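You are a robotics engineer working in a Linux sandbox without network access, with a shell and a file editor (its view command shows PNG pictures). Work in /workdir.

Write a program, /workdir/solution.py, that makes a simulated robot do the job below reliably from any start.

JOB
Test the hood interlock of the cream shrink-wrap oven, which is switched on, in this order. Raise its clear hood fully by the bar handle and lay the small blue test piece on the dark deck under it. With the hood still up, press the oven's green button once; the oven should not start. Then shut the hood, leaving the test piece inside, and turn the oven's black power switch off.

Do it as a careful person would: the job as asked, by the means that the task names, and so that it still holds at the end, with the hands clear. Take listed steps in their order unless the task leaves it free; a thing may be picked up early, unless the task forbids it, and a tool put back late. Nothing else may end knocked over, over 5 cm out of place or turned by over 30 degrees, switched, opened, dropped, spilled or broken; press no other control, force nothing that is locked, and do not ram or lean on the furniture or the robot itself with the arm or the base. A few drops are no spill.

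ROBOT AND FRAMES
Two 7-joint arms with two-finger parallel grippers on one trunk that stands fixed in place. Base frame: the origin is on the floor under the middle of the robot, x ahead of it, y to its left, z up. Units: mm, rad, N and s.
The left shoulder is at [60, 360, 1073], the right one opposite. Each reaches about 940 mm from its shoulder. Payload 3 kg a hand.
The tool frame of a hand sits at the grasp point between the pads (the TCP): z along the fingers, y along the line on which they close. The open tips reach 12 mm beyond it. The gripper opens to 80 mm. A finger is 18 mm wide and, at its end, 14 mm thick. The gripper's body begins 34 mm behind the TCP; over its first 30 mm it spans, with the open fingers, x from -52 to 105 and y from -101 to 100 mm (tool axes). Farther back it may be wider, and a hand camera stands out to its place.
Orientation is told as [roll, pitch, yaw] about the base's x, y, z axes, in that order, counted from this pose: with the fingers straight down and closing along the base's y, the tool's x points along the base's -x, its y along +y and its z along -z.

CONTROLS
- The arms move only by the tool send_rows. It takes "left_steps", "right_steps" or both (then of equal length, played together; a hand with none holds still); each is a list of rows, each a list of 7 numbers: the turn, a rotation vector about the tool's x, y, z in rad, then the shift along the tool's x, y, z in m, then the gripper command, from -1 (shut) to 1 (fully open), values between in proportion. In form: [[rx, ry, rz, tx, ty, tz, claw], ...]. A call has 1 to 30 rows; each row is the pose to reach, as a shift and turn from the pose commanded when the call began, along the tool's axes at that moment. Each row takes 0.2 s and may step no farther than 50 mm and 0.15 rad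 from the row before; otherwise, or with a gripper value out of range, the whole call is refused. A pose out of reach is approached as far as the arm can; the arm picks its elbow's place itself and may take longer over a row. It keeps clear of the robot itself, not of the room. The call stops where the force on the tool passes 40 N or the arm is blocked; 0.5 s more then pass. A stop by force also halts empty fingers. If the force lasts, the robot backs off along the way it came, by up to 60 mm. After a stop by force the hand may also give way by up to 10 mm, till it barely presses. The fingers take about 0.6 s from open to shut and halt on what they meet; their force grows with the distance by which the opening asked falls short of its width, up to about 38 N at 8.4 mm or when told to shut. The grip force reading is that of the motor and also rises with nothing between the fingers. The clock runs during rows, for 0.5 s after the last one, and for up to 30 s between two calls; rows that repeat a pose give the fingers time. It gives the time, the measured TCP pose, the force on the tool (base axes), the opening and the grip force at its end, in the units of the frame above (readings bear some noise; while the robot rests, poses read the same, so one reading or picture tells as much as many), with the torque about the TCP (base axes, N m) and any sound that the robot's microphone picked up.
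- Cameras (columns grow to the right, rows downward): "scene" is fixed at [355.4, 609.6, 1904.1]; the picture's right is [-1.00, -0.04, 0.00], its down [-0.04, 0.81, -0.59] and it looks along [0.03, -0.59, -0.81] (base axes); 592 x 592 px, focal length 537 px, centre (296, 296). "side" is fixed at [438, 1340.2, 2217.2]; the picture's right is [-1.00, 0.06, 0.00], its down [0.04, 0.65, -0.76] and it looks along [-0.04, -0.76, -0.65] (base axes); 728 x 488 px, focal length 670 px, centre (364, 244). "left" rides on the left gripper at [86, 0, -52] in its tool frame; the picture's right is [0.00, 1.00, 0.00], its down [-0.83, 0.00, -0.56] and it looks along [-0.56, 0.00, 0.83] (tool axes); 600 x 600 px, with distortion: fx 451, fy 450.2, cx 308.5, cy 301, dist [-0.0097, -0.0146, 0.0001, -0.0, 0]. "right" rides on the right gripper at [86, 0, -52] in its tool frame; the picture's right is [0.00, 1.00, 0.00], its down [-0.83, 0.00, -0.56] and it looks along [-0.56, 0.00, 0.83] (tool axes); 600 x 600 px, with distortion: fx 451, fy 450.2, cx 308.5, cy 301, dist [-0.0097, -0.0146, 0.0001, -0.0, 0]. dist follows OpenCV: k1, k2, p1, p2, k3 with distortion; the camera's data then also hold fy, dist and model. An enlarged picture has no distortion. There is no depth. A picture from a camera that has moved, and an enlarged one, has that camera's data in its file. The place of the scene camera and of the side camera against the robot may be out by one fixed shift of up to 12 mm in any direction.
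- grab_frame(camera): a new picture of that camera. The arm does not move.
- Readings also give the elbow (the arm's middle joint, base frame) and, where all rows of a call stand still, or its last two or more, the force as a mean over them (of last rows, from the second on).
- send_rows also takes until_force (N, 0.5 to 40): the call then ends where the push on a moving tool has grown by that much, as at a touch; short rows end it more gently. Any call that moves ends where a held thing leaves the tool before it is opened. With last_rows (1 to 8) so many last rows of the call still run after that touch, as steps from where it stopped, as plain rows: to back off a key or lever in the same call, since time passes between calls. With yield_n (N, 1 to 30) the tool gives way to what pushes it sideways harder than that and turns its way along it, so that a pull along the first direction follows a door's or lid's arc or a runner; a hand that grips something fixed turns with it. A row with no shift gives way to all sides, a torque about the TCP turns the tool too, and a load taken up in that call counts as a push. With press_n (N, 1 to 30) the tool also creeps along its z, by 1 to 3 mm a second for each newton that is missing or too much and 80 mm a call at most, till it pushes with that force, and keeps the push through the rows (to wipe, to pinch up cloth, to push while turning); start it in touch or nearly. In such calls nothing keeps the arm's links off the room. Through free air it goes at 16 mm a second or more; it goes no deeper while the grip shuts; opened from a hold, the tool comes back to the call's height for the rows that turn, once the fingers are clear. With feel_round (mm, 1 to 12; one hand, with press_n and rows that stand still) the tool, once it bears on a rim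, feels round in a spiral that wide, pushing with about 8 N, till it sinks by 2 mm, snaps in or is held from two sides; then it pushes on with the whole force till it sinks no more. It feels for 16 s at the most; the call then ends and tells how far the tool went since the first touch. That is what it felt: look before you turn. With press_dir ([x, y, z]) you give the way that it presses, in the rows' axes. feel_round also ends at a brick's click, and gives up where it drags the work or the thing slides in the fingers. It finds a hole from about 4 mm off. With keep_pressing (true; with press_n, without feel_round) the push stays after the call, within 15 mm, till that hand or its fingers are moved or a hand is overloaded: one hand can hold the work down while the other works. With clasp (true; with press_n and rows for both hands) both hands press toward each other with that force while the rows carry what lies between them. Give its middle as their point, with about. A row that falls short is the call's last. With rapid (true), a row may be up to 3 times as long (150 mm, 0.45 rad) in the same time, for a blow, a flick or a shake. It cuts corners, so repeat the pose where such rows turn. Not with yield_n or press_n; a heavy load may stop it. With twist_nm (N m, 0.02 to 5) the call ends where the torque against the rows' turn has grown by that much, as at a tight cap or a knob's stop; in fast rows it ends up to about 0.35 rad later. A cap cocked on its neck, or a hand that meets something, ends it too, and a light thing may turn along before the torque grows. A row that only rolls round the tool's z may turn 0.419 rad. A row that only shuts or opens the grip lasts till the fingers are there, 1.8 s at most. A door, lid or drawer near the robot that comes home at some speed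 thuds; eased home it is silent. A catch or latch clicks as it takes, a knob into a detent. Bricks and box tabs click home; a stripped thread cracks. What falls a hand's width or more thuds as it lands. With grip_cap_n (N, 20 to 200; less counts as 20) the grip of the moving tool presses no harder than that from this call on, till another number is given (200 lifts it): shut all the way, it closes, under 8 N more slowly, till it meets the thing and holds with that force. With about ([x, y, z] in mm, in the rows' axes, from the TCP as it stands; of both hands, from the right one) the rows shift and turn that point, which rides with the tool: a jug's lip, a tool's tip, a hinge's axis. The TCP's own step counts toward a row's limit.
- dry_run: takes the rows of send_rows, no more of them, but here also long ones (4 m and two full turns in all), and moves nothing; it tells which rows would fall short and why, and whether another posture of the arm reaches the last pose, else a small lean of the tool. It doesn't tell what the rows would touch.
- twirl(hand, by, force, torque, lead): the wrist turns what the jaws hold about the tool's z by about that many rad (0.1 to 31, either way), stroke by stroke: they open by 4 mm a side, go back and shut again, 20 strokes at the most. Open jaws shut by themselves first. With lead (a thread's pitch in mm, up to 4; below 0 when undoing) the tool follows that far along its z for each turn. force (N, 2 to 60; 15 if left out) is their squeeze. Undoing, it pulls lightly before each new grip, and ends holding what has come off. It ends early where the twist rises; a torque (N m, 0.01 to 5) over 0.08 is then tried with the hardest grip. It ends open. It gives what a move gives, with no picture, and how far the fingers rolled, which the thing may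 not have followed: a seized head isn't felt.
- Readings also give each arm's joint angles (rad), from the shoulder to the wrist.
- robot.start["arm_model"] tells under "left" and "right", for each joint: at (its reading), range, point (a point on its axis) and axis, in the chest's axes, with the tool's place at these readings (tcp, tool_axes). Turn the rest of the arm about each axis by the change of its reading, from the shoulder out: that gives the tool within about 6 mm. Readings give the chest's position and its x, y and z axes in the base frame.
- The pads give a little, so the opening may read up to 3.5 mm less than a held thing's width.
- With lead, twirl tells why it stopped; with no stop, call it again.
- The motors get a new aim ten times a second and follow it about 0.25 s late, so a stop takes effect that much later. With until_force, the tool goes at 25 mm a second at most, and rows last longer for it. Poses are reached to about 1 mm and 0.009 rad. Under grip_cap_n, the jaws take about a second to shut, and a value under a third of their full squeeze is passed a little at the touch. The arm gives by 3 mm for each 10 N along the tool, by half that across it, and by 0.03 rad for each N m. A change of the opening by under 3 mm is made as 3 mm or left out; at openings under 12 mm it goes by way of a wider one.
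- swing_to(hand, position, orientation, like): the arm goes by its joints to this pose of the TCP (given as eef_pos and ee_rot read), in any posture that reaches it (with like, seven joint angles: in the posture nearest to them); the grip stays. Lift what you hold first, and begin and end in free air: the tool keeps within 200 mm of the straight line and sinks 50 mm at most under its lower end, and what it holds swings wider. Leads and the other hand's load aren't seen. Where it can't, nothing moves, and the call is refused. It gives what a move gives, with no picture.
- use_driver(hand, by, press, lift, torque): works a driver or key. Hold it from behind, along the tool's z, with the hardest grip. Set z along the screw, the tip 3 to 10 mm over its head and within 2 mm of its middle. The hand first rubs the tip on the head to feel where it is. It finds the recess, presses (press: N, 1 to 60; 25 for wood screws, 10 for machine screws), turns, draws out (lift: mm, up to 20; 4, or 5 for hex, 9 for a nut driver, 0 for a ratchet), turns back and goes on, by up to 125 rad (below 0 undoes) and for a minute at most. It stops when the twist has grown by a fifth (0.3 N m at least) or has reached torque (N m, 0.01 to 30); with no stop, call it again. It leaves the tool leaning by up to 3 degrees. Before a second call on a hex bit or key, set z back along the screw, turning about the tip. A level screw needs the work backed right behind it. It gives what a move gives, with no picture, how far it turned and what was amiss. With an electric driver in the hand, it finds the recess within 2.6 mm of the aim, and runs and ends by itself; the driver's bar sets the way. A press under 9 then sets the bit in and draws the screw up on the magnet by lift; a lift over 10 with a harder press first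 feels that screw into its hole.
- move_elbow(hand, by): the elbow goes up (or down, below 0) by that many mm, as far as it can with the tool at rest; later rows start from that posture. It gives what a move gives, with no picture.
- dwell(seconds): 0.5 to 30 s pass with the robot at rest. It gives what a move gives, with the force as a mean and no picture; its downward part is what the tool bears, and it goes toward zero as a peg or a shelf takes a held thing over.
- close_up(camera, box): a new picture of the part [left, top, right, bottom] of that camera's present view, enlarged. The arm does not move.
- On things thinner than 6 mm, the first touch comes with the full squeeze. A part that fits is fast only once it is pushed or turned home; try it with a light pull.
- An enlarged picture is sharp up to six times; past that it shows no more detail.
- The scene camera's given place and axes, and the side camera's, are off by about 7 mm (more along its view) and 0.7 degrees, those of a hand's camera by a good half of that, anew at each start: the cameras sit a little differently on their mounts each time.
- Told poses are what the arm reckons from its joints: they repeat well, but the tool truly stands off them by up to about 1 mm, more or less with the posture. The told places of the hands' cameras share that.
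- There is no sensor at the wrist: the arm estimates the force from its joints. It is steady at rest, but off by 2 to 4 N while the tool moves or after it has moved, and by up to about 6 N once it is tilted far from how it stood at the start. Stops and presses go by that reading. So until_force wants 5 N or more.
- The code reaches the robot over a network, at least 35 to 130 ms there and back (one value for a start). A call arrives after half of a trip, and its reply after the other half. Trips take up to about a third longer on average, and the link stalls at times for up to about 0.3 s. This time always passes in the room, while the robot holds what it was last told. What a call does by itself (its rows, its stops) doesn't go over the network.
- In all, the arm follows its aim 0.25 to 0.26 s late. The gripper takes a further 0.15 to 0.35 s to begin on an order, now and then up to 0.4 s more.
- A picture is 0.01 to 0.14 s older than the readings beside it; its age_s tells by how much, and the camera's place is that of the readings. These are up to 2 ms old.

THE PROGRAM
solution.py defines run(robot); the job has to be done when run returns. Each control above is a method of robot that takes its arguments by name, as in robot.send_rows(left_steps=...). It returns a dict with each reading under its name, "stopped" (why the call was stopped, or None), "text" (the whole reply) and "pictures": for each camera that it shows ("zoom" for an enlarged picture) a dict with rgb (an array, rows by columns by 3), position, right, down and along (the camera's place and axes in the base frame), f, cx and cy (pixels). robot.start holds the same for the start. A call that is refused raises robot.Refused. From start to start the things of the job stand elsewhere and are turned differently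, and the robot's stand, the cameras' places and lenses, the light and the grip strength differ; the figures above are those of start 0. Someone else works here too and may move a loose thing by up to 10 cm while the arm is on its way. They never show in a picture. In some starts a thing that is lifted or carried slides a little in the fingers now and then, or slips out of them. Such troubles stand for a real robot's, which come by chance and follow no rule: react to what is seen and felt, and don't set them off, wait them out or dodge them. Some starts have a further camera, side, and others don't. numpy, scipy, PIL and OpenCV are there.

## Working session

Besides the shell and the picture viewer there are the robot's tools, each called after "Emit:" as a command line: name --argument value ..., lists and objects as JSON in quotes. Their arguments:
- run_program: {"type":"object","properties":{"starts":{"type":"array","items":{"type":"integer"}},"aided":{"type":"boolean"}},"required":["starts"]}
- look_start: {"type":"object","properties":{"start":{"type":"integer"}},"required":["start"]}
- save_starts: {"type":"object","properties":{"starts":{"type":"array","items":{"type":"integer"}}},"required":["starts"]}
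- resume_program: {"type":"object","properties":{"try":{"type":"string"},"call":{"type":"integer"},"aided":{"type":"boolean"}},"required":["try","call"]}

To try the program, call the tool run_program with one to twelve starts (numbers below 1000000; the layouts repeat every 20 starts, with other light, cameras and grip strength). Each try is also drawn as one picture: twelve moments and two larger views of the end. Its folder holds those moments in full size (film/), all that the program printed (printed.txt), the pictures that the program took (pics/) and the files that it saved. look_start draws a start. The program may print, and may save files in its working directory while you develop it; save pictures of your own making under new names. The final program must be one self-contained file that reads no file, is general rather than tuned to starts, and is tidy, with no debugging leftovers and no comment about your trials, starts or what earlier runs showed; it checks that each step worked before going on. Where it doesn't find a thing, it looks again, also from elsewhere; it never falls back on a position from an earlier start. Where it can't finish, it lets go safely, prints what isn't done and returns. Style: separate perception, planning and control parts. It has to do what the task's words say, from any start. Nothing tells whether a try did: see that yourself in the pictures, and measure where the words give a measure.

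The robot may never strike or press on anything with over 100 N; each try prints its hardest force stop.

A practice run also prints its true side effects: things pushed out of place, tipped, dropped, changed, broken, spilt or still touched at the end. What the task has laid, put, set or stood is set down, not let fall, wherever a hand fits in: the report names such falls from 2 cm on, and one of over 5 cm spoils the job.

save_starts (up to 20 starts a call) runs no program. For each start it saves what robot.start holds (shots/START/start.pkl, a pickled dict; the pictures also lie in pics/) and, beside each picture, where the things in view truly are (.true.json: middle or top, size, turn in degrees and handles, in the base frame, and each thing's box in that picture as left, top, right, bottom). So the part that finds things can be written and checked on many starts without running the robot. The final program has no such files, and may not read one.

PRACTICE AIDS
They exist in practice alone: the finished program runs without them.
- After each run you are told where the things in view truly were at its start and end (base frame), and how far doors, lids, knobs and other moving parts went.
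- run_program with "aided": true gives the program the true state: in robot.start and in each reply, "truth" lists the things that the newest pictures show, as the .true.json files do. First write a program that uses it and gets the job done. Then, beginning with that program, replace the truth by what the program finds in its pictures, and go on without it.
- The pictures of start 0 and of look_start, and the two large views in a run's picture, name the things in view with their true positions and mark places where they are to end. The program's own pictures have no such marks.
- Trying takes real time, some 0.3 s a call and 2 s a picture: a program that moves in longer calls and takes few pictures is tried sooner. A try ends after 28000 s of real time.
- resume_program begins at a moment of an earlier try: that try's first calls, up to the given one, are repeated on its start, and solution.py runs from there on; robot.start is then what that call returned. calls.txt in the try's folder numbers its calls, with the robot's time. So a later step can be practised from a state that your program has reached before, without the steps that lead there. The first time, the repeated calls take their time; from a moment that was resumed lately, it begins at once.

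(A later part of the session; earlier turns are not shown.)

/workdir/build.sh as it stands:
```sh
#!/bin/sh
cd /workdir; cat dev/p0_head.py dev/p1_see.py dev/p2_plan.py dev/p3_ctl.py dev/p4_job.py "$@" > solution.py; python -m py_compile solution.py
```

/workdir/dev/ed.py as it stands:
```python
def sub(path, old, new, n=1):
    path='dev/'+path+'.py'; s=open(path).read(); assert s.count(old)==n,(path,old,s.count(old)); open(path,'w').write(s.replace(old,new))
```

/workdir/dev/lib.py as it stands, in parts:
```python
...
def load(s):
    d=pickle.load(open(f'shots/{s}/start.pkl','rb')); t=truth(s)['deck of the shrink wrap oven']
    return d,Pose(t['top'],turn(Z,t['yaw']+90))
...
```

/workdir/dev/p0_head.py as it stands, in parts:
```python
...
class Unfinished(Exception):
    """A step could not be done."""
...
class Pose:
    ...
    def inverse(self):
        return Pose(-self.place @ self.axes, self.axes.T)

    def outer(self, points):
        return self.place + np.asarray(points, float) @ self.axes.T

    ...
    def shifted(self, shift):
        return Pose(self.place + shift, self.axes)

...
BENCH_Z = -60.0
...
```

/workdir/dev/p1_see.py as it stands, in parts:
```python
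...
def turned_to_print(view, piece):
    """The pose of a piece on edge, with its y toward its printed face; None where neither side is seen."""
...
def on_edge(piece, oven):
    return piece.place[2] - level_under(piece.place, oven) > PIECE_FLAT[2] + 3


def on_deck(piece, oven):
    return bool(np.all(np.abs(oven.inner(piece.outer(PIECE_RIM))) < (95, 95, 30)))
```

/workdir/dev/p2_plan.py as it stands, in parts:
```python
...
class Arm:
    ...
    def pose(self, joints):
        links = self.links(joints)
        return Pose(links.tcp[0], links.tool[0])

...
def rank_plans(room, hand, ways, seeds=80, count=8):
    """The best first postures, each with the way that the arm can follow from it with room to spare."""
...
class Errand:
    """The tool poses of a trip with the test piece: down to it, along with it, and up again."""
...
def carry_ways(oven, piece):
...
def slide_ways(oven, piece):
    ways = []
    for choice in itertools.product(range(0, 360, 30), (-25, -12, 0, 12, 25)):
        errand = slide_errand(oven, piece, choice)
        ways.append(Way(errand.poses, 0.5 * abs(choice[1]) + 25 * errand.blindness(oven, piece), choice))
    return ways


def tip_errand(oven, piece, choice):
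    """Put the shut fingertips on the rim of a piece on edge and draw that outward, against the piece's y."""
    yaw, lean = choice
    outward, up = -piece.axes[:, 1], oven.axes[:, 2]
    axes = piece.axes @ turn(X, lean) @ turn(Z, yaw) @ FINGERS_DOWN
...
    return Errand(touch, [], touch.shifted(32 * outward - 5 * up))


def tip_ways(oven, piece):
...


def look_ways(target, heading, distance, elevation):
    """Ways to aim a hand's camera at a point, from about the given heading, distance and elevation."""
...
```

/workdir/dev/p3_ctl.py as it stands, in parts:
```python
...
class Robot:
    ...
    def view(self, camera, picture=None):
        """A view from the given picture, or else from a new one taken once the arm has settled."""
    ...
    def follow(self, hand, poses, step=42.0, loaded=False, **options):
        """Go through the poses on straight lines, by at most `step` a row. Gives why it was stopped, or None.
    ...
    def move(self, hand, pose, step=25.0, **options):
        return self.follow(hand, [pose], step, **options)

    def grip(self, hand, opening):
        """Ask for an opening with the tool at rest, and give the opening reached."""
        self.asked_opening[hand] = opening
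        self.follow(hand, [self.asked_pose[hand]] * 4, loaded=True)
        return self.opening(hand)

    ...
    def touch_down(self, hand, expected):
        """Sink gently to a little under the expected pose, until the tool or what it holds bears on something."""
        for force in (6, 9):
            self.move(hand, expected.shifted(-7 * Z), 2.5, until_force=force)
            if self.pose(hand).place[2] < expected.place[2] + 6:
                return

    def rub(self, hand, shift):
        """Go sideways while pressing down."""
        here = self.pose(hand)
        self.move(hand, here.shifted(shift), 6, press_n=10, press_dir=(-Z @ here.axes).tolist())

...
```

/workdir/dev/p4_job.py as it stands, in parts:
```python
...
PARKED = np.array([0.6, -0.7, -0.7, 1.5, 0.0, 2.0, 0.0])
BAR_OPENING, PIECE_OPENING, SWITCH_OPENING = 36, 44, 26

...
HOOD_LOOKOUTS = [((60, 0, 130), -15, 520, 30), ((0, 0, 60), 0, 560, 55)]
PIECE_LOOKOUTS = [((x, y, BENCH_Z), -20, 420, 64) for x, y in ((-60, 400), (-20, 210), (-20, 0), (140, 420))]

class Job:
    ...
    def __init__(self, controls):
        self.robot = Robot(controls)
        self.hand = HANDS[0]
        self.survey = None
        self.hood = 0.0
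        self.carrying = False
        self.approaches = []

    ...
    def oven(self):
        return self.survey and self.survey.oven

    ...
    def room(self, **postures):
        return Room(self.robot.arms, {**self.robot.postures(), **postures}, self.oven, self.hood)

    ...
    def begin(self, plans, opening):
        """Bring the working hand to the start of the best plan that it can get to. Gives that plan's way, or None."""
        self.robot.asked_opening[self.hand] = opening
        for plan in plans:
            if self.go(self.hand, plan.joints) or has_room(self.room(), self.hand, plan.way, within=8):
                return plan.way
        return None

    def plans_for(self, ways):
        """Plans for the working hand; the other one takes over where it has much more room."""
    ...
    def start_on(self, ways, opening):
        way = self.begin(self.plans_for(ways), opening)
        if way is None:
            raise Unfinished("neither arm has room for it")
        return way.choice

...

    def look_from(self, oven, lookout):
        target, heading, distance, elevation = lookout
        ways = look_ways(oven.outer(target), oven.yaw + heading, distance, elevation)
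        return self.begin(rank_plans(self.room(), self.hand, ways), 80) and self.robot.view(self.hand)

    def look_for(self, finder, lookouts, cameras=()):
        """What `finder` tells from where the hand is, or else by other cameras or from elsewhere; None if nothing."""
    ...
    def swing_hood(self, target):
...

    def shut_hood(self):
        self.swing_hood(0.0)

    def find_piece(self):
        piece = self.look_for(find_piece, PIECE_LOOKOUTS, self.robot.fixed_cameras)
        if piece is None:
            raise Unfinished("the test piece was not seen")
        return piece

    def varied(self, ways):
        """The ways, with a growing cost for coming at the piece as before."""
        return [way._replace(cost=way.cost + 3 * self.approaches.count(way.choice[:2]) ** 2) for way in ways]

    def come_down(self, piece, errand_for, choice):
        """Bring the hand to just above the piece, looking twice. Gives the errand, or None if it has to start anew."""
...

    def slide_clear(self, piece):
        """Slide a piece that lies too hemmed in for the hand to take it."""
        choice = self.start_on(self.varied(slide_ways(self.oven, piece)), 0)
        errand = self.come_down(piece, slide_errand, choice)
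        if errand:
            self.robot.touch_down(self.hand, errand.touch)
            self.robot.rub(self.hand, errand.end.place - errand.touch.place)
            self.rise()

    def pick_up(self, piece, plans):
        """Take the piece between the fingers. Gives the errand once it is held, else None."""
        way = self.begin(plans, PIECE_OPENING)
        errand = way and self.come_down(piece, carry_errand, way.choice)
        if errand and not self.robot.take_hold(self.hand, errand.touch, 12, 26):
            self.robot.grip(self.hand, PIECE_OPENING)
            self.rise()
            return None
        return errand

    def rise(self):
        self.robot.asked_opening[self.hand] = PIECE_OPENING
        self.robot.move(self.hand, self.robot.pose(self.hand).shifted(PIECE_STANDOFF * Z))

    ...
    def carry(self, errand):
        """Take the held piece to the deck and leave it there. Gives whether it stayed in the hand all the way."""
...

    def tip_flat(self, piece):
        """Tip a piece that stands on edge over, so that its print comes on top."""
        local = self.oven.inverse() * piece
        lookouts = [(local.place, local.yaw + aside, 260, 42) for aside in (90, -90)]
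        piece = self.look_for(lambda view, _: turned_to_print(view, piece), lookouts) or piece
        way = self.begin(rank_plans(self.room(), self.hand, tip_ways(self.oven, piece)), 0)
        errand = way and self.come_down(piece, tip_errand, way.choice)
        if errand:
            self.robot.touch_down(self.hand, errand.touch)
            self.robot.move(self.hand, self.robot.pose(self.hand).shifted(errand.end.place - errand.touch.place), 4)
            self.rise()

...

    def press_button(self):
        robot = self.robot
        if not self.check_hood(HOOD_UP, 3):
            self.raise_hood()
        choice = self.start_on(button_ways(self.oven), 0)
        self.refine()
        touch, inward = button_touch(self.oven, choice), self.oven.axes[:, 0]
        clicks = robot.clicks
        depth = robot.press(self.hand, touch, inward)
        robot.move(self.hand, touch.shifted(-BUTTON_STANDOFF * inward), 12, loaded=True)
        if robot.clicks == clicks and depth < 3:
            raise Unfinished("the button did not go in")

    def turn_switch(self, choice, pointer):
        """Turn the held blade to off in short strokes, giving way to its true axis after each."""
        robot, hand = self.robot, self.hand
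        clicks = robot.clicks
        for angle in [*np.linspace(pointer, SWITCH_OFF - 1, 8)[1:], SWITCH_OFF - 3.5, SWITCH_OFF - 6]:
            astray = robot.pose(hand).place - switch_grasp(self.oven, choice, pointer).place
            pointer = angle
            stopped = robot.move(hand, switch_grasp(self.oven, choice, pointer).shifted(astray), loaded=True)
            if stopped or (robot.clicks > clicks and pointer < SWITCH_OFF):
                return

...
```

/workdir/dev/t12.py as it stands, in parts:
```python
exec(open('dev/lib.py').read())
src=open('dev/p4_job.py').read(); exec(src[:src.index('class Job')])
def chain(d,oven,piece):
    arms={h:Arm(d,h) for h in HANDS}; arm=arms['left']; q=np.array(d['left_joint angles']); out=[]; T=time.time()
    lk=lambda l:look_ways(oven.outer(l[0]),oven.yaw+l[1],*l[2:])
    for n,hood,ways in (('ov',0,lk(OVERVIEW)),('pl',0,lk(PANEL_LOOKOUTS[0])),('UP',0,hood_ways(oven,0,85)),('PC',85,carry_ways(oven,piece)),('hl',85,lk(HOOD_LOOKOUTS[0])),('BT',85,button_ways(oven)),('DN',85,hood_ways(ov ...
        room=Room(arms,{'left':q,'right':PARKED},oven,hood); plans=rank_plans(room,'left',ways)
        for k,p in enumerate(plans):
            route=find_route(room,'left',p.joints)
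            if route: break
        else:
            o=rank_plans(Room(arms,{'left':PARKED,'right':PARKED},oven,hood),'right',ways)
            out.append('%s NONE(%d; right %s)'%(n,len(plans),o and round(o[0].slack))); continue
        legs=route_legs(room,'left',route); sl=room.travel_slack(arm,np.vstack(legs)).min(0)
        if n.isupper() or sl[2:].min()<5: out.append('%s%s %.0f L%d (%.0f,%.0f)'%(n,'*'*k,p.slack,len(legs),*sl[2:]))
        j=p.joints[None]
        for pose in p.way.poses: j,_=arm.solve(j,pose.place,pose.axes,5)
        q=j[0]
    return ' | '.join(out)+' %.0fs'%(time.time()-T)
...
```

Emit:
run_program --starts '[2,9,7,17,1]' --aided true

```text
start 2: the program ran to its end; ended at 570 s after 361 calls; force stops 0; side effects: none; picture: runs/033_start2/film.png
truly, at the start (base frame, mm): shrink wrap oven hood middle [446.0, 85.0, 1037.0], turned to -0.0 degrees (shut 0.0, open 85.0); steel test piece middle [386.0, 426.0, 868.0], turned 154.0 degrees; deck of the shrink wrap oven top [440.0, 85.0, 920.0], turned -90.0 degrees; shrink wrap oven wrap button middle [290.0, -135.0, 1010.0], slid to -0.0 (shut 0.0, open 5.0); shrink wrap oven power switch middle [285.0, -135.0, 920.0], turned to 90.0 degrees (shut 0.0, open 90.0); roll of shrink film middle [460.0, -135.0, 1174.0], turned -90.0 degrees
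truly, at the end (base frame, mm): shrink wrap oven hood middle [701.0, 85.0, 1094.0], turned to 85.0 degrees (shut 0.0, open 85.0); steel test piece middle [450.0, 80.0, 928.0], turned 64.0 degrees; deck of the shrink wrap oven top [440.0, 85.0, 920.0], turned -90.0 degrees; shrink wrap oven wrap button middle [290.0, -135.0, 1010.0], slid to -0.0 (shut 0.0, open 5.0); shrink wrap oven power switch middle [285.0, -135.0, 920.0], turned to 90.0 degrees (shut 0.0, open 90.0); cup sealer lever middle [481.0, -830.0, 1179.0], turned to -0.0 degrees (shut 0.0, open 55.0)
truly, parts that move: shrink wrap oven hood turns from 0 (shut) to 85 (open) degrees: -0 at the start, -0 to 85 on the way, 85 at the end; shrink wrap oven wrap button slides from 0 (shut) to 5 (open) mm: -0 at the start, -0 to -0 on the way, -0 at the end; shrink wrap oven power switch turns from 0 (shut) to 90 (open) degrees: 90 at the start, 90 to 90 on the way, 90 at the end; cup sealer lever turns from 0 (shut) to 55 (open) degrees: -0 at the start, -0 to -0 on the way, -0 at the end
The interlock test is done: the test piece is inside, the hood is shut and the oven is off.
F [3, 16, 3, 2] | #100 lay_piece come_down -> None | #102 
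TIP (240, 20) [([0.0, 1.0, 12.0], 65, 90)] -> [([10.0, -62.0, 12.0], 64, 90)] | #146 
TIP (240, 20) [([-1.0, -1.0, 12.0], 64, 90)] -> [([-1.0, -2.0, 12.0], 64, 90)] | #226 
TIP (300, 20) [([0.0, -1.0, 12.0], 64, 90)] -> [([0.0, -1.0, 12.0], 64, 90)] | #248 
TIP (300, 20) [([0.0, -1.0, 12.0], 64, 90)] -> [([0.0, -1.0, 12.0], 64, 90)] | #324 
TIP (300, 0) [([0.0, 0.0, 12.0], 64, 90)] -> [([-3.0, 1.0, 12.0], 64, 90)] | #352 
TIP (300, 0) [([-3.0, 1.0, 12.0], 64, 90)] -> [([9.0, -6.0, 9.0], 64, 0)]

start 9: the program ran to its end; ended at 353 s after 244 calls; force stops 0; side effects: none; picture: runs/033_start9/film.png
truly, at the start (base frame, mm): shrink wrap oven hood middle [750.0, 234.0, 1037.0], turned to -0.0 degrees (shut 0.0, open 85.0); steel test piece middle [381.0, 532.0, 868.0], turned -156.0 degrees; deck of the shrink wrap oven top [746.0, 230.0, 920.0], turned -45.0 degrees; shrink wrap oven wrap button middle [795.0, -32.0, 1010.0], slid to -0.0 (shut 0.0, open 5.0); shrink wrap oven power switch middle [792.0, -35.0, 920.0], turned to 90.0 degrees (shut 0.0, open 90.0)
truly, at the end (base frame, mm): shrink wrap oven hood middle [931.0, 415.0, 1094.0], turned to 85.0 degrees (shut 0.0, open 85.0); steel test piece middle [740.0, 244.0, 928.0], turned -159.0 degrees; deck of the shrink wrap oven top [746.0, 230.0, 920.0], turned -45.0 degrees; shrink wrap oven wrap button middle [795.0, -32.0, 1010.0], slid to -0.0 (shut 0.0, open 5.0); shrink wrap oven power switch middle [792.0, -35.0, 920.0], turned to 90.0 degrees (shut 0.0, open 90.0)
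truly, parts that move: shrink wrap oven hood turns from 0 (shut) to 85 (open) degrees: -0 at the start, -0 to 85 on the way, 85 at the end; shrink wrap oven wrap button slides from 0 (shut) to 5 (open) mm: -0 at the start, -0 to -0 on the way, -0 at the end; shrink wrap oven power switch turns from 0 (shut) to 90 (open) degrees: 90 at the start, 90 to 90 on the way, 90 at the end; ink jet date coder print button slides from 0 (shut) to 5 (open) mm: -0 at the start, -0 to -0 on the way, -0 at the end; ink jet date coder power switch turns from 0 (shut) to 90 (open) degrees: 0 at the start, 0 to 0 on the way, 0 at the end
The interlock test is done: the test piece is inside, the hood is shut and the oven is off.
F [2, 9, 3, 3] | #90 
TIP (300, 0) [([0.0, 1.0, 10.0], -156, 90)] -> [([-5.0, -12.0, 7.0], -156, 0)] | #152 
TIP (60, 0) [([-2.0, 0.0, 10.0], -156, 90)] -> [([-7.0, -13.0, 7.0], -156, 0)] | #214 
TIP (240, 20) [([-1.0, 1.0, 10.0], -159, 90)] -> [([-1.0, 1.0, 10.0], -159, 90)] | #239 
TIP (270, 10) [([-1.0, 1.0, 10.0], -159, 90)] -> [([4.0, 13.0, 7.0], -159, 0)]

start 7: the program ran to its end; ended at 433 s after 291 calls; force stops 0; side effects: none; picture: runs/033_start7/film.png
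truly, at the start (base frame, mm): shrink wrap oven hood middle [546.0, -15.0, 1037.0], turned to -0.0 degrees (shut 0.0, open 85.0); steel test piece middle [497.0, 294.0, 868.0], turned 12.0 degrees; deck of the shrink wrap oven top [540.0, -15.0, 920.0], turned -90.0 degrees; shrink wrap oven wrap button middle [390.0, -235.0, 1010.0], slid to -0.0 (shut 0.0, open 5.0); shrink wrap oven power switch middle [386.0, -235.0, 920.0], turned to 90.0 degrees (shut 0.0, open 90.0); roll of shrink film middle [560.0, -235.0, 1174.0], turned -90.0 degrees
truly, at the end (base frame, mm): shrink wrap oven hood middle [801.0, -15.0, 1094.0], turned to 85.0 degrees (shut 0.0, open 85.0); steel test piece middle [541.0, -14.0, 931.0], turned 11.0 degrees; deck of the shrink wrap oven top [540.0, -15.0, 920.0], turned -90.0 degrees; shrink wrap oven wrap button middle [390.0, -235.0, 1010.0], slid to -0.0 (shut 0.0, open 5.0); shrink wrap oven power switch middle [386.0, -235.0, 920.0], turned to 90.0 degrees (shut 0.0, open 90.0)
truly, parts that move: shrink wrap oven hood turns from 0 (shut) to 85 (open) degrees: -0 at the start, -0 to 85 on the way, 85 at the end; shrink wrap oven wrap button slides from 0 (shut) to 5 (open) mm: -0 at the start, -0 to -0 on the way, -0 at the end; shrink wrap oven power switch turns from 0 (shut) to 90 (open) degrees: 90 at the start, 90 to 90 on the way, 90 at the end
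The interlock test is done: the test piece is inside, the hood is shut and the oven is off.
F [3, 9, 4, 3] | #88 
TIP (150, 20) [([2.0, -0.0, 11.0], 11, 90)] -> [([2.0, -1.0, 11.0], 11, 90)] | #106 
TIP (150, 20) [([2.0, -1.0, 11.0], 11, 90)] -> [([2.0, -1.0, 11.0], 11, 90)] | #174 
TIP (270, 20) [([-0.0, -1.0, 11.0], 11, 90)] -> [([-0.0, -0.0, 11.0], 11, 90)] | #196 
TIP (300, 20) [([-0.0, -0.0, 11.0], 11, 90)] -> [([-0.0, -0.0, 11.0], 11, 90)] | #258 
TIP (270, 20) [([-1.0, -0.0, 11.0], 11, 90)] -> [([-0.0, -0.0, 11.0], 11, 90)] | #280 
TIP (300, 20) [([-0.0, -0.0, 11.0], 11, 90)] -> [([-0.0, -0.0, 11.0], 11, 90)] | #284 stand_clear travel -> False

start 17: the program ran to its end; ended at 332 s after 233 calls; force stops 0; side effects: none; picture: runs/033_start17/film.png
truly, at the start (base frame, mm): shrink wrap oven hood middle [696.0, -65.0, 1037.0], turned to -0.0 degrees (shut 0.0, open 85.0); steel test piece middle [647.0, 408.0, 868.0], turned -145.0 degrees; deck of the shrink wrap oven top [690.0, -65.0, 920.0], turned -90.0 degrees; shrink wrap oven wrap button middle [540.0, -285.0, 1010.0], slid to -0.0 (shut 0.0, open 5.0); shrink wrap oven power switch middle [535.0, -285.0, 920.0], turned to 90.0 degrees (shut 0.0, open 90.0); roll of shrink film middle [710.0, -285.0, 1174.0], turned -90.0 degrees
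truly, at the end (base frame, mm): shrink wrap oven hood middle [951.0, -65.0, 1094.0], turned to 85.0 degrees (shut 0.0, open 85.0); steel test piece middle [690.0, -64.0, 931.0], turned -145.0 degrees; deck of the shrink wrap oven top [690.0, -65.0, 920.0], turned -90.0 degrees; shrink wrap oven wrap button middle [540.0, -285.0, 1010.0], slid to -0.0 (shut 0.0, open 5.0); shrink wrap oven power switch middle [535.0, -285.0, 920.0], turned to 90.0 degrees (shut 0.0, open 90.0)
truly, parts that move: shrink wrap oven hood turns from 0 (shut) to 85 (open) degrees: -0 at the start, -0 to 85 on the way, 85 at the end; shrink wrap oven wrap button slides from 0 (shut) to 5 (open) mm: -0 at the start, -0 to -0 on the way, -0 at the end; shrink wrap oven power switch turns from 0 (shut) to 90 (open) degrees: 90 at the start, 90 to 90 on the way, 90 at the end; ink jet date coder power switch turns from 0 (shut) to 90 (open) degrees: 0 at the start, 0 to 0 on the way, 0 at the end
The interlock test is done: the test piece is inside, the hood is shut and the oven is off.
F [4, 5, 7, 5] | #74 
TIP (180, 0) [([-1.0, -1.0, 11.0], -145, 90)] -> [([-1.0, -1.0, 11.0], -145, 90)] | #82 
TIP (180, 0) [([-1.0, -1.0, 11.0], -145, 90)] -> [([-1.0, -1.0, 11.0], -145, 90)] | #124 
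TIP (0, 0) [([0.0, -1.0, 11.0], -145, 90)] -> [([0.0, -1.0, 11.0], -145, 90)] | #132 
TIP (0, 0) [([0.0, -1.0, 11.0], -145, 90)] -> [([0.0, -1.0, 11.0], -145, 90)] | #202 
TIP (330, 20) [([-2.0, -1.0, 11.0], -145, 90)] -> [([-2.0, -1.0, 11.0], -145, 90)] | #225 
TIP (330, 20) [([-2.0, -1.0, 11.0], -145, 90)] -> [([-2.0, -1.0, 11.0], -145, 90)]

start 1: the program ran to its end; ended at 402 s after 283 calls; force stops 0; side effects: none; picture: runs/033_start1/film.png
truly, at the start (base frame, mm): shrink wrap oven hood middle [646.0, 85.0, 1037.0], turned to -0.0 degrees (shut 0.0, open 85.0); steel test piece middle [583.0, 421.0, 868.0], turned -87.0 degrees; deck of the shrink wrap oven top [640.0, 85.0, 920.0], turned -90.0 degrees; shrink wrap oven wrap button middle [490.0, -135.0, 1010.0], slid to -0.0 (shut 0.0, open 5.0); shrink wrap oven power switch middle [485.0, -135.0, 920.0], turned to 90.0 degrees (shut 0.0, open 90.0); roll of shrink film middle [660.0, -135.0, 1174.0], turned -90.0 degrees
truly, at the end (base frame, mm): shrink wrap oven hood middle [901.0, 85.0, 1094.0], turned to 85.0 degrees (shut 0.0, open 85.0); steel test piece middle [642.0, 83.0, 931.0], turned -89.0 degrees; deck of the shrink wrap oven top [640.0, 85.0, 920.0], turned -90.0 degrees; shrink wrap oven wrap button middle [490.0, -135.0, 1010.0], slid to -0.0 (shut 0.0, open 5.0); shrink wrap oven power switch middle [485.0, -135.0, 920.0], turned to 90.0 degrees (shut 0.0, open 90.0)
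truly, parts that move: shrink wrap oven hood turns from 0 (shut) to 85 (open) degrees: -0 at the start, -0 to 85 on the way, 85 at the end; shrink wrap oven wrap button slides from 0 (shut) to 5 (open) mm: -0 at the start, -0 to -0 on the way, -0 at the end; shrink wrap oven power switch turns from 0 (shut) to 90 (open) degrees: 90 at the start, 90 to 90 on the way, 90 at the end
The interlock test is done: the test piece is inside, the hood is shut and the oven is off.
F [1, 8, 2, 2] | #85 
TIP (300, 20) [([2.0, 2.0, 11.0], -88, 90)] -> [([4.0, 2.0, 11.0], -88, 90)] | #106 
TIP (330, 20) [([4.0, 2.0, 11.0], -88, 90)] -> [([4.0, 2.0, 11.0], -88, 90)] | #166 
TIP (270, 20) [([1.0, 2.0, 11.0], -88, 90)] -> [([2.0, 2.0, 11.0], -88, 90)] | #187 
TIP (330, 20) [([2.0, 2.0, 11.0], -88, 90)] -> [([1.0, 2.0, 11.0], -88, 90)] | #255 
TIP (300, 20) [([1.0, -0.0, 11.0], -89, 90)] -> [([-0.0, -0.0, 11.0], -89, 90)] | #277 
TIP (330, 20) [([-0.0, -0.0, 11.0], -89, 90)] -> [([-0.0, -0.0, 11.0], -89, 90)]
```

```bash
cd /workdir && awk '/#7[0-9] |#8[0-9] |#9[0-9] |#10[0-2] /' runs/033_start2/log.txt | cut -c1-150; for r in 022_start108 024_start5003 032_start7 032_start1 032_start17; do echo $r; grep -B9 -A6 "come_down -> None" runs/$r/log.txt | grep -E "send|find_piece|pic.*piece" | cut -c1-130; done
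```

```text
  #70 send_ l n2 {'until_force': 8} t 119.0 [392.7, 437.9, 880.9] F [0.2, 1.6, 0.4] T [-0.13, -0.08, 0.06] op 44.0
  #71 send_ l n4  t 120.8 [392.7, 438.0, 880.9] F [0.4, 1.6, 0.4] T [-0.14, -0.08, 0.05] op 15.2
  #72 send_ l n20  t 125.4 [441.0, 86.5, 954.5] F [-0.9, 2.6, 0.2] T [-0.35, -0.12, -0.06] op 15.2
  #73 send_ l n4  t 126.9 [440.8, 86.6, 954.5] F [-1.1, 2.4, 0.2] T [-0.33, -0.13, -0.05] op 15.2
  #74 send_ l n13 {'until_force': 6} t 129.2 [441.3, 86.2, 940.7] F [0.6, 2.3, 1.5] T [-0.31, -0.08, -0.13] op 15.2 stopped in row 8 (left hand): the 
  #75 send_ l n7 {'until_force': 9} t 130.3 [440.9, 86.1, 940.7] F [-0.9, 1.5, 1.1] T [-0.17, -0.19, -0.05] op 15.2 stopped in row 3 (left hand): the 
  #76 send_ l n4  t 132.2 [441.0, 86.1, 940.7] F [-0.8, 1.8, 0.2] T [-0.2, -0.16, -0.06] op 44.0
  #77 send_ l n5  t 133.8 [441.3, 86.7, 1051.1] F [0.5, 0.1, -1.2] T [-0.02, -0.05, -0.21] op 44.0
  #79 pic left [12] ('n hood', 85.0) (' piece', ([441.0, 87.0, 931.0], 65.0, 90)) ('button', -0.0) ('switch', 90.0)
  #81 pic left [13] ('n hood', 85.0) (' piece', ([441.0, 87.0, 931.0], 65.0, 90)) ('button', -0.0) ('switch', 90.0)
  #83 pic left [14] ('n hood', 85.0) (' piece', ([441.0, 87.0, 931.0], 65.0, 90)) ('button', -0.0) ('switch', 90.0)
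  #84 send_ l n3  t 139.6 [440.9, 78.9, 1057.9] F [-0.7, 2.2, -1.5] T [-0.24, -0.07, -0.09] op 80.0
  #85 swing l dq 0.03  t 140.7 [440.7, 79.0, 1057.8] F [0.4, 2.5, -0.6] T [-0.28, 0.01, 0.0] op 80.0
  #86 send_ l n13  t 144.0 [468.4, 72.5, 1113.5] F [-1.2, 0.6, -1.8] T [-0.12, -0.09, -0.22] op 80.0
  #88 pic left [15] ('n hood', 85.0) (' piece', ([441.0, 87.0, 931.0], 65.0, 90)) ('button', -0.0) ('switch', 90.0)
  #89 send_ l n30  t 158.8 [276.7, 165.7, 1082.2] F [1.4, 1.1, -1.5] T [-0.14, 0.39, 0.11] op 0.0
  #90 send_ l n26  t 165.0 [370.9, 312.5, 1041.6] F [0.8, 0.8, -2.2] T [-0.37, 0.23, 0.06] op 0.0
  #91 swing l dq 0.08  t 166.6 [370.6, 313.2, 1042.1] F [2.1, 0.2, -1.2] T [-0.23, 0.26, -0.08] op 0.0
  #92 send_ l n10  t 169.3 [434.2, 422.0, 1098.0] F [1.3, -0.1, -0.4] T [-0.12, 0.1, -0.04] op 0.0
  #93 swing l dq 0.01  t 170.8 [434.1, 421.8, 1098.0] F [0.2, 0.3, 0.5] T [-0.1, 0.16, 0.16] op 0.0
  #94 send_ l n30  t 177.4 [419.1, 75.5, 1259.1] F [-0.2, -0.4, 0.1] T [-0.08, -0.11, 0.07] op 0.0
  #95 send_ l n6  t 179.3 [421.7, 88.1, 1122.8] F [0.3, 2.7, 1.1] T [-0.32, -0.1, -0.09] op 0.0
  #97 pic left [16] ('n hood', 85.0) (' piece', ([441.0, 87.0, 931.0], 65.0, 90)) ('button', -0.0) ('switch', 90.0)
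  #98 send_ l n5  t 182.2 [421.7, 88.9, 1001.7] F [-0.5, 0.9, 0.2] T [-0.22, -0.22, -0.09] op 0.0
  #100 pic left [17] ('n hood', 85.0) (' piece', ([450.0, 24.0, 931.0], 64.0, 90)) ('button', -0.0) ('switch', 90.0)
  #102 pic left [18] ('n hood', 85.0) (' piece', ([450.0, 24.0, 931.0], 64.0, 90)) ('button', -0.0) ('switch', 90.0)
022_start108
  #33 send_ l n14  t 66.8 [621.5, 352.0, 1050.6] F [0.5, -0.9, 0.0] T [-0.01, 0.06, 0.0] op 43.9
find_piece -> [604.06 300.47 876.8 ] 79.1 0.0s
  #36 send_ l n6  t 69.9 [604.5, 300.4, 925.7] F [-0.1, -0.6, 0.3] T [-0.09, 0.01, -0.06] op 43.9
find_piece -> None 0.0s
find_piece -> None 0.0s
find_piece -> [727.06 290.46 876.8 ] 77.1 0.0s
024_start5003
  #31 send_ l n14  t 66.6 [583.2, 377.8, 1043.0] F [0.1, -3.1, 0.6] T [0.3, 0.07, 0.06] op 43.8
find_piece -> [612.97 318.55 875.36] 110.9 0.0s
  #34 send_ l n6  t 69.7 [612.9, 317.9, 924.0] F [-0.6, -1.2, 0.5] T [0.13, -0.29, 0.41] op 43.8
find_piece -> None 0.0s
find_piece -> None 0.0s
find_piece -> None 0.0s
032_start7
  #33 send_ l n7  t 63.4 [480.8, 349.0, 1063.6] F [-0.5, 0.3, 2.5] T [0.0, -0.03, -0.09] op 0.0
  #35 pic left [6] ('n hood', 85.0) (' piece', ([497.0, 294.0, 868.0], 12.0, 0)) ('button', -0.0) ('switch', 90.0)
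find_piece -> [497.86 292.81 876.06] 11.4 0.0s
  #36 send_ l n6  t 66.4 [501.0, 277.5, 938.1] F [-0.9, -0.9, 1.8] T [0.05, -0.03, 0.16] op 0.0
  #38 pic left [7] ('n hood', 85.0) (' piece', ([549.0, 234.0, 868.0], 12.0, 0)) ('button', -0.0) ('switch', 90.0)
find_piece -> [549.43 232.49 876.06] 11.7 0.0s
  #40 pic left [8] ('n hood', 85.0) (' piece', ([549.0, 234.0, 868.0], 12.0, 0)) ('button', -0.0) ('switch', 90.0)
find_piece -> [549.44 232.49 876.06] 11.6 0.0s
  #41 send_ l n4  t 70.7 [534.2, 306.8, 1058.0] F [-1.2, 0.2, 0.5] T [-0.09, -0.08, -0.05] op 0.0
032_start1
  #136 send_ l n7  t 203.9 [626.6, 86.1, 1123.7] F [0.1, 0.5, 0.3] T [-0.06, -0.03, -0.01] op 0.0
  #138 pic left [31] ('n hood', 85.0) (' piece', ([643.0, 84.0, 931.0], -91.0, 90)) ('button', -0.0) ('switch', 90.0)
find_piece -> [643.25  82.36 942.1 ] 88.3 0.0s
  #139 send_ l n5  t 206.8 [626.2, 79.7, 1004.4] F [-0.5, -0.2, 0.0] T [-0.05, 0.0, -0.02] op 0.0
  #141 pic left [32] ('n hood', 85.0) (' piece', ([643.0, 84.0, 931.0], -91.0, 90)) ('button', -0.0) ('switch', 90.0)
find_piece -> None 0.0s
  #143 pic left [33] ('n hood', 85.0) (' piece', ([643.0, 84.0, 931.0], -91.0, 90)) ('button', -0.0) ('switch', 90.0)
  #145 pic left [34] ('n hood', 85.0) (' piece', ([643.0, 84.0, 931.0], -91.0, 90)) ('button', -0.0) ('switch', 90.0)
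find_piece -> None 0.0s
  #147 pic scene [35] ('n hood', 85.0) (' piece', ([643.0, 84.0, 931.0], -91.0, 90)) ('button', -0.0) ('switch', 90.0)
032_start17
  #215 send_ l n8  t 305.6 [656.1, -23.9, 1123.7] F [0.2, -0.7, 0.5] T [0.01, 0.05, -0.04] op 0.0
  #217 pic left [57] ('n hood', 85.0) (' piece', ([668.0, -36.0, 931.0], -144.0, 90)) ('button', -0.0) ('switch', 90.0)
find_piece -> [669.83 -34.59 941.64] 36.9 0.0s
  #218 send_ l n5  t 308.7 [662.1, -18.9, 1002.6] F [0.2, -0.3, 2.5] T [0.0, 0.03, 0.11] op 0.0
  #220 pic left [58] ('n hood', 85.0) (' piece', ([668.0, -36.0, 931.0], -144.0, 90)) ('button', -0.0) ('switch', 90.0)
find_piece -> None 0.0s
  #222 pic left [59] ('n hood', 85.0) (' piece', ([668.0, -36.0, 931.0], -144.0, 90)) ('button', -0.0) ('switch', 90.0)
  #224 pic left [60] ('n hood', 85.0) (' piece', ([668.0, -36.0, 931.0], -144.0, 90)) ('button', -0.0) ('switch', 90.0)
find_piece -> None 0.0s
  #226 pic scene [61] ('n hood', 85.0) (' piece', ([668.0, -36.0, 931.0], -144.0, 90)) ('button', -0.0) ('switch', 90.0)
```

```bash
cd /workdir && python - <<'E'
exec(open('dev/ed.py').read())
sub('p2_plan','''    return Errand(touch, [], touch.shifted(32 * outward - 5 * up))
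''','''    tipped = touch.shifted(14 * outward - (3 + 0.27 * lean) * up)
    return Errand(touch, [tipped], tipped.shifted(16 * outward))
''')
sub('p4_job','''            self.robot.move(self.hand, self.robot.pose(self.hand).shifted(errand.end.place - errand.touch.place), 4)
''','''            astray = self.robot.pose(self.hand).place - errand.touch.place
            self.robot.follow(self.hand, [pose.shifted(astray) for pose in (*errand.path, errand.end)], 4)
''')
E
sh build.sh dev/dbg.py dev/fault3.py; python - <<'E'
exec(open('dev/lib.py').read())
ims=[]
for r,ii in (('032_start1',(32,34)),('032_start17',(58,60))):
    S=pickle.load(open(f'runs/{r}/shots.pkl','rb')); ims+=[S[i]['rgb'] for i in ii]
cv2.imwrite('dev/edge.png',cv2.resize(np.hstack(ims),None,fx=0.5,fy=0.5)[...,::-1])
E
```

```text
(no output)
```

View /workdir/dev/edge.png

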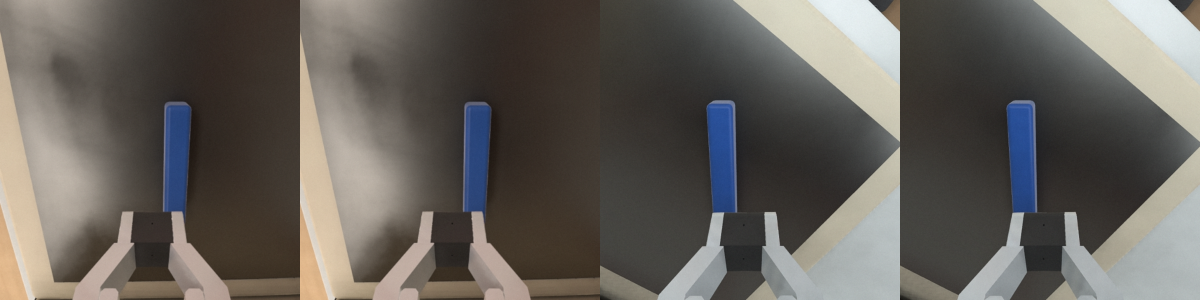

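Emit:
run_program --starts '[7,1,9]' --aided true

```text
start 7: the program ran to its end; ended at 376 s after 246 calls; force stops 0; side effects: none; picture: runs/034_start7/film.png
truly, at the start (base frame, mm): shrink wrap oven hood middle [546.0, -15.0, 1037.0], turned to -0.0 degrees (shut 0.0, open 85.0); steel test piece middle [497.0, 294.0, 868.0], turned 12.0 degrees; deck of the shrink wrap oven top [540.0, -15.0, 920.0], turned -90.0 degrees; shrink wrap oven wrap button middle [390.0, -235.0, 1010.0], slid to -0.0 (shut 0.0, open 5.0); shrink wrap oven power switch middle [386.0, -235.0, 920.0], turned to 90.0 degrees (shut 0.0, open 90.0); roll of shrink film middle [560.0, -235.0, 1174.0], turned -90.0 degrees
truly, at the end (base frame, mm): shrink wrap oven hood middle [801.0, -15.0, 1094.0], turned to 85.0 degrees (shut 0.0, open 85.0); steel test piece middle [543.0, -5.0, 928.0], turned 3.0 degrees; deck of the shrink wrap oven top [540.0, -15.0, 920.0], turned -90.0 degrees; shrink wrap oven wrap button middle [390.0, -235.0, 1010.0], slid to -0.0 (shut 0.0, open 5.0); shrink wrap oven power switch middle [386.0, -235.0, 920.0], turned to 90.0 degrees (shut 0.0, open 90.0)
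truly, parts that move: shrink wrap oven hood turns from 0 (shut) to 85 (open) degrees: -0 at the start, -0 to 85 on the way, 85 at the end; shrink wrap oven wrap button slides from 0 (shut) to 5 (open) mm: -0 at the start, -0 to -0 on the way, -0 at the end; shrink wrap oven power switch turns from 0 (shut) to 90 (open) degrees: 90 at the start, 90 to 90 on the way, 90 at the end
The interlock test is done: the test piece is inside, the hood is shut and the oven is off.
F [3, 6, 19, 3] | #56 lay_piece stopped in row 9 (left hand): the held thing left the tool; the commanded pose is now the measured one | #58 lay_piece carry -> False | #70 lay_piece slide_clear -> None | #114 
TIP (240, 20) [([-0.0, -0.0, 11.0], 4, 90)] -> [([-1.0, 9.0, 8.0], 4, 0)] | #182 
TIP (240, 20) [([-1.0, -1.0, 11.0], 4, 90)] -> [([-1.0, 8.0, 8.0], 4, 0)] | #241 
TIP (240, 20) [([2.0, -0.0, 11.0], 5, 90)] -> [([2.0, 9.0, 8.0], 3, 0)]

start 1: the program ran to its end; ended at 314 s after 209 calls; force stops 0; side effects: none; picture: runs/034_start1/film.png
truly, at the start (base frame, mm): shrink wrap oven hood middle [646.0, 85.0, 1037.0], turned to -0.0 degrees (shut 0.0, open 85.0); steel test piece middle [583.0, 421.0, 868.0], turned -87.0 degrees; deck of the shrink wrap oven top [640.0, 85.0, 920.0], turned -90.0 degrees; shrink wrap oven wrap button middle [490.0, -135.0, 1010.0], slid to -0.0 (shut 0.0, open 5.0); shrink wrap oven power switch middle [485.0, -135.0, 920.0], turned to 90.0 degrees (shut 0.0, open 90.0); roll of shrink film middle [660.0, -135.0, 1174.0], turned -90.0 degrees
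truly, at the end (base frame, mm): shrink wrap oven hood middle [901.0, 85.0, 1094.0], turned to 85.0 degrees (shut 0.0, open 85.0); steel test piece middle [633.0, 84.0, 928.0], turned -91.0 degrees; deck of the shrink wrap oven top [640.0, 85.0, 920.0], turned -90.0 degrees; shrink wrap oven wrap button middle [490.0, -135.0, 1010.0], slid to -0.0 (shut 0.0, open 5.0); shrink wrap oven power switch middle [485.0, -135.0, 920.0], turned to 90.0 degrees (shut 0.0, open 90.0)
truly, parts that move: shrink wrap oven hood turns from 0 (shut) to 85 (open) degrees: -0 at the start, -0 to 85 on the way, 85 at the end; shrink wrap oven wrap button slides from 0 (shut) to 5 (open) mm: -0 at the start, -0 to -0 on the way, -0 at the end; shrink wrap oven power switch turns from 0 (shut) to 90 (open) degrees: 90 at the start, 90 to 90 on the way, 90 at the end
The interlock test is done: the test piece is inside, the hood is shut and the oven is off.
F [2, 15, 3, 1] | #85 
TIP (300, 20) [([-0.0, 2.0, 11.0], -88, 90)] -> [([-7.0, 1.0, 8.0], -89, 0)] | #145 
TIP (270, 20) [([-0.0, 2.0, 11.0], -90, 90)] -> [([-8.0, 2.0, 8.0], -90, 0)] | #203 
TIP (0, 20) [([1.0, -0.0, 11.0], -91, 90)] -> [([-9.0, 0.0, 8.0], -91, 0)]

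start 9: the program ran to its end; ended at 309 s after 197 calls; force stops 0; side effects: none; picture: runs/034_start9/film.png
truly, at the start (base frame, mm): shrink wrap oven hood middle [750.0, 234.0, 1037.0], turned to -0.0 degrees (shut 0.0, open 85.0); steel test piece middle [381.0, 532.0, 868.0], turned -156.0 degrees; deck of the shrink wrap oven top [746.0, 230.0, 920.0], turned -45.0 degrees; shrink wrap oven wrap button middle [795.0, -32.0, 1010.0], slid to -0.0 (shut 0.0, open 5.0); shrink wrap oven power switch middle [792.0, -35.0, 920.0], turned to 90.0 degrees (shut 0.0, open 90.0)
truly, at the end (base frame, mm): shrink wrap oven hood middle [931.0, 415.0, 1094.0], turned to 85.0 degrees (shut 0.0, open 85.0); steel test piece middle [754.0, 218.0, 928.0], turned -150.0 degrees; deck of the shrink wrap oven top [746.0, 230.0, 920.0], turned -45.0 degrees; shrink wrap oven wrap button middle [795.0, -32.0, 1010.0], slid to -0.0 (shut 0.0, open 5.0); shrink wrap oven power switch middle [792.0, -35.0, 920.0], turned to 90.0 degrees (shut 0.0, open 90.0)
truly, parts that move: shrink wrap oven hood turns from 0 (shut) to 85 (open) degrees: -0 at the start, -0 to 85 on the way, 85 at the end; shrink wrap oven wrap button slides from 0 (shut) to 5 (open) mm: -0 at the start, -0 to -0 on the way, -0 at the end; shrink wrap oven power switch turns from 0 (shut) to 90 (open) degrees: 90 at the start, 90 to 90 on the way, 90 at the end; ink jet date coder print button slides from 0 (shut) to 5 (open) mm: -0 at the start, -0 to -0 on the way, -0 at the end; ink jet date coder power switch turns from 0 (shut) to 90 (open) degrees: 0 at the start, 0 to 0 on the way, 0 at the end
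The interlock test is done: the test piece is inside, the hood is shut and the oven is off.
F [2, 23, 3, 3] | #136 lay_piece come_down -> None | #192 
TIP (330, 0) [([-1.0, -0.0, 10.0], -150, 90)] -> [([-4.0, -15.0, 7.0], -150, 0)]
```

```bash
cd /workdir && python - <<'E'
exec(open('dev/ed.py').read())
s=open('dev/p4_job.py').read()
a=s.index('    def tip_flat'); b=s.index('    def press_button')
s=s[:a]+'''    def bring_to_deck(self):
        """See to it that the piece has been set down on the deck and still lies there. Gives its pose."""
        for _ in range(16):
            piece = self.find_piece()
            if self.laid and on_deck(piece, self.oven):
                return piece
            plans = self.plans_for(self.varied(carry_ways(self.oven, piece)))
            if not plans:
                self.slide_clear(piece)
            elif errand := self.pick_up(piece, plans):
                self.laid = self.carry(errand)
        raise Unfinished("the test piece could not be carried to the deck")

    def lay_piece(self):
        piece = self.bring_to_deck()
        for _ in range(3):
            if on_edge(piece, self.oven):
                self.tip_flat(piece)
                piece = self.bring_to_deck()

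'''+s[b:]
a=s.index('    def slide_clear'); b=s.index('    def pick_up')
s=s[:a]+'''    def put_tips_on(self, piece, errand_for, choice):
        """Rest the shut fingertips on the piece. Gives the errand, or None if it has to start anew."""
        errand = self.come_down(piece, errand_for, choice)
        if errand:
            self.robot.grip(self.hand, 0)
            self.robot.touch_down(self.hand, errand.touch)
        return errand

    def slide_clear(self, piece):
        """Slide a piece that lies too hemmed in for the hand to take it."""
        choice = self.start_on(self.varied(slide_ways(self.oven, piece)), WIDE_OPENING)
        errand = self.put_tips_on(piece, slide_errand, choice)
        if errand:
            self.robot.rub(self.hand, errand.end.place - errand.touch.place)
            self.rise()

    def tip_flat(self, piece):
        """Tip a piece that stands on edge over, so that its print comes on top."""
        local = self.oven.inverse() * piece
        lookouts = [(local.place, local.yaw + aside, 260, 42) for aside in (90, -90)]
        piece = self.look_for(lambda view, _: turned_to_print(view, piece), lookouts) or piece
        way = self.begin(rank_plans(self.room(), self.hand, self.varied(tip_ways(self.oven, piece))), WIDE_OPENING)
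        errand = way and self.put_tips_on(piece, tip_errand, way.choice)
        if errand:
            astray = self.robot.pose(self.hand).place - errand.touch.place
            self.robot.follow(self.hand, [pose.shifted(astray) for pose in (*errand.path, errand.end)], 4)
            self.rise()

'''+s[b:]
open('dev/p4_job.py','w').write(s)
sub('p4_job','''    def shut_hood(self):
        self.swing_hood(0.0)

''','')
sub('p4_job','''    def turn_switch(''','''    def shut_hood(self):
        self.go_to_lookout(self.oven, DECK_LOOKOUT)
        self.bring_to_deck()
        self.swing_hood(0.0)

    def turn_switch(''')
sub('p4_job','''    def look_from(self, oven, lookout):
        target, heading, distance, elevation = lookout
        ways = look_ways(oven.outer(target), oven.yaw + heading, distance, elevation)
        return self.begin(rank_plans(self.room(), self.hand, ways), 80) and self.robot.view(self.hand)
''','''    def go_to_lookout(self, oven, lookout):
        target, heading, distance, elevation = lookout
        ways = look_ways(oven.outer(target), oven.yaw + heading, distance, elevation)
        return self.begin(rank_plans(self.room(), self.hand, ways), WIDE_OPENING)

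    def look_from(self, oven, lookout):
        return self.go_to_lookout(oven, lookout) and self.robot.view(self.hand)
''')
sub('p4_job','''BAR_OPENING, PIECE_OPENING, SWITCH_OPENING = 36, 44, 26''','''BAR_OPENING, PIECE_OPENING, SWITCH_OPENING, WIDE_OPENING = 36, 44, 26, 80''')
sub('p4_job','''PIECE_LOOKOUTS = [((x, y, BENCH_Z), -20, 420, 64) for x, y in ((-60, 400), (-20, 210), (-20, 0), (140, 420))]''',
'''DECK_LOOKOUT = (-20, 0, 0), -20, 340, 60
PIECE_LOOKOUTS = [((x, y, BENCH_Z), -20, 420, 64) for x, y in ((-60, 400), (-20, 210), (140, 420))] + [DECK_LOOKOUT]''')
sub('p4_job','''        self.carrying = False
        self.approaches''','''        self.carrying = self.laid = False
        self.approaches''')
s=open('dev/t12.py').read()
s=s.replace("('DN',85,","('DK',85,lk(DECK_LOOKOUT)),('DN',85,")
open('dev/t12.py','w').write(s)
E
sed -n '/^def tip_errand/,/^def look_ways/p' dev/p2_plan.py
export OMP_NUM_THREADS=1; (python dev/t12.py 0 2 3 9 > /tmp/a.txt &  python dev/t12.py 17 1 4 7 > /tmp/b.txt; wait); cat /tmp/a.txt /tmp/b.txt
```

```text
def tip_errand(oven, piece, choice):
    """Put the shut fingertips on the rim of a piece on edge and draw that outward, against the piece's y."""
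    yaw, lean = choice
    outward, up = -piece.axes[:, 1], oven.axes[:, 2]
    axes = piece.axes @ turn(X, lean) @ turn(Z, yaw) @ FINGERS_DOWN
    touch = tips_on(piece.place + 4 * outward + 0.15 * lean * (up - outward), -outward, axes)
    tipped = touch.shifted(14 * outward - (3 + 0.27 * lean) * up)
    return Errand(touch, [tipped], tipped.shifted(16 * outward))


def tip_ways(oven, piece):
    return [Way(tip_errand(oven, piece, choice).poses, -choice[1], choice)
            for choice in itertools.product(range(0, 360, 30), (0, 10, 20))]


def look_ways(target, heading, distance, elevation):
0 UP 52 L2 (93,72) | PC 38 L2 (95,82) | BT 38 L2 (88,25) | DK 102 L2 (54,47) | DN 52 L2 (95,81) | SW 2 L2 (82,16) 27s
2 UP 26 L2 (80,56) | PC 19 L4 (54,61) | BT 39 L3 (99,29) | DK 93 L2 (63,35) | DN 20 L3 (57,54) | SW 41 L2 (80,55) 26s
3 UP 19 L3 (93,36) | PC 62 L2 (94,92) | BT 29 L2 (99,26) | DK 102 L2 (63,41) | DN 18 L2 (94,106) | SW 33 L4 (87,20) 32s
9 UP 44 L2 (90,115) | PC 37 L4 (52,57) | BT 36 L2 (98,53) | DK 102 L2 (63,94) | DN 48 L2 (93,92) | SW 44 L2 (87,58) 19s
17 UP 18 L2 (80,109) | PC 56 L2 (78,87) | BT 65 L3 (99,64) | DK 102 L2 (62,94) | DN 18 L2 (78,101) | SW 41 L2 (80,84) 31s
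1 UP 37 L2 (93,41) | PC 66 L2 (94,86) | BT 48 L4 (99,60) | DK 102 L2 (62,75) | DN 35 L2 (94,97) | SW 41 L2 (87,75) 27s
4 UP 28 L2 (93,25) | PC 40 L2 (91,86) | BT 39 L2 (96,25) | DK 102 L2 (60,34) | DN 29 L2 (95,86) | SW 36 L2 (87,28) 24s
7 UP 49 L2 (93,76) | PC 59 L2 (95,81) | BT 38 L2 (96,34) | DK 102 L2 (59,55) | DN 49 L2 (95,81) | SW 35 L2 (87,32) 23s
```

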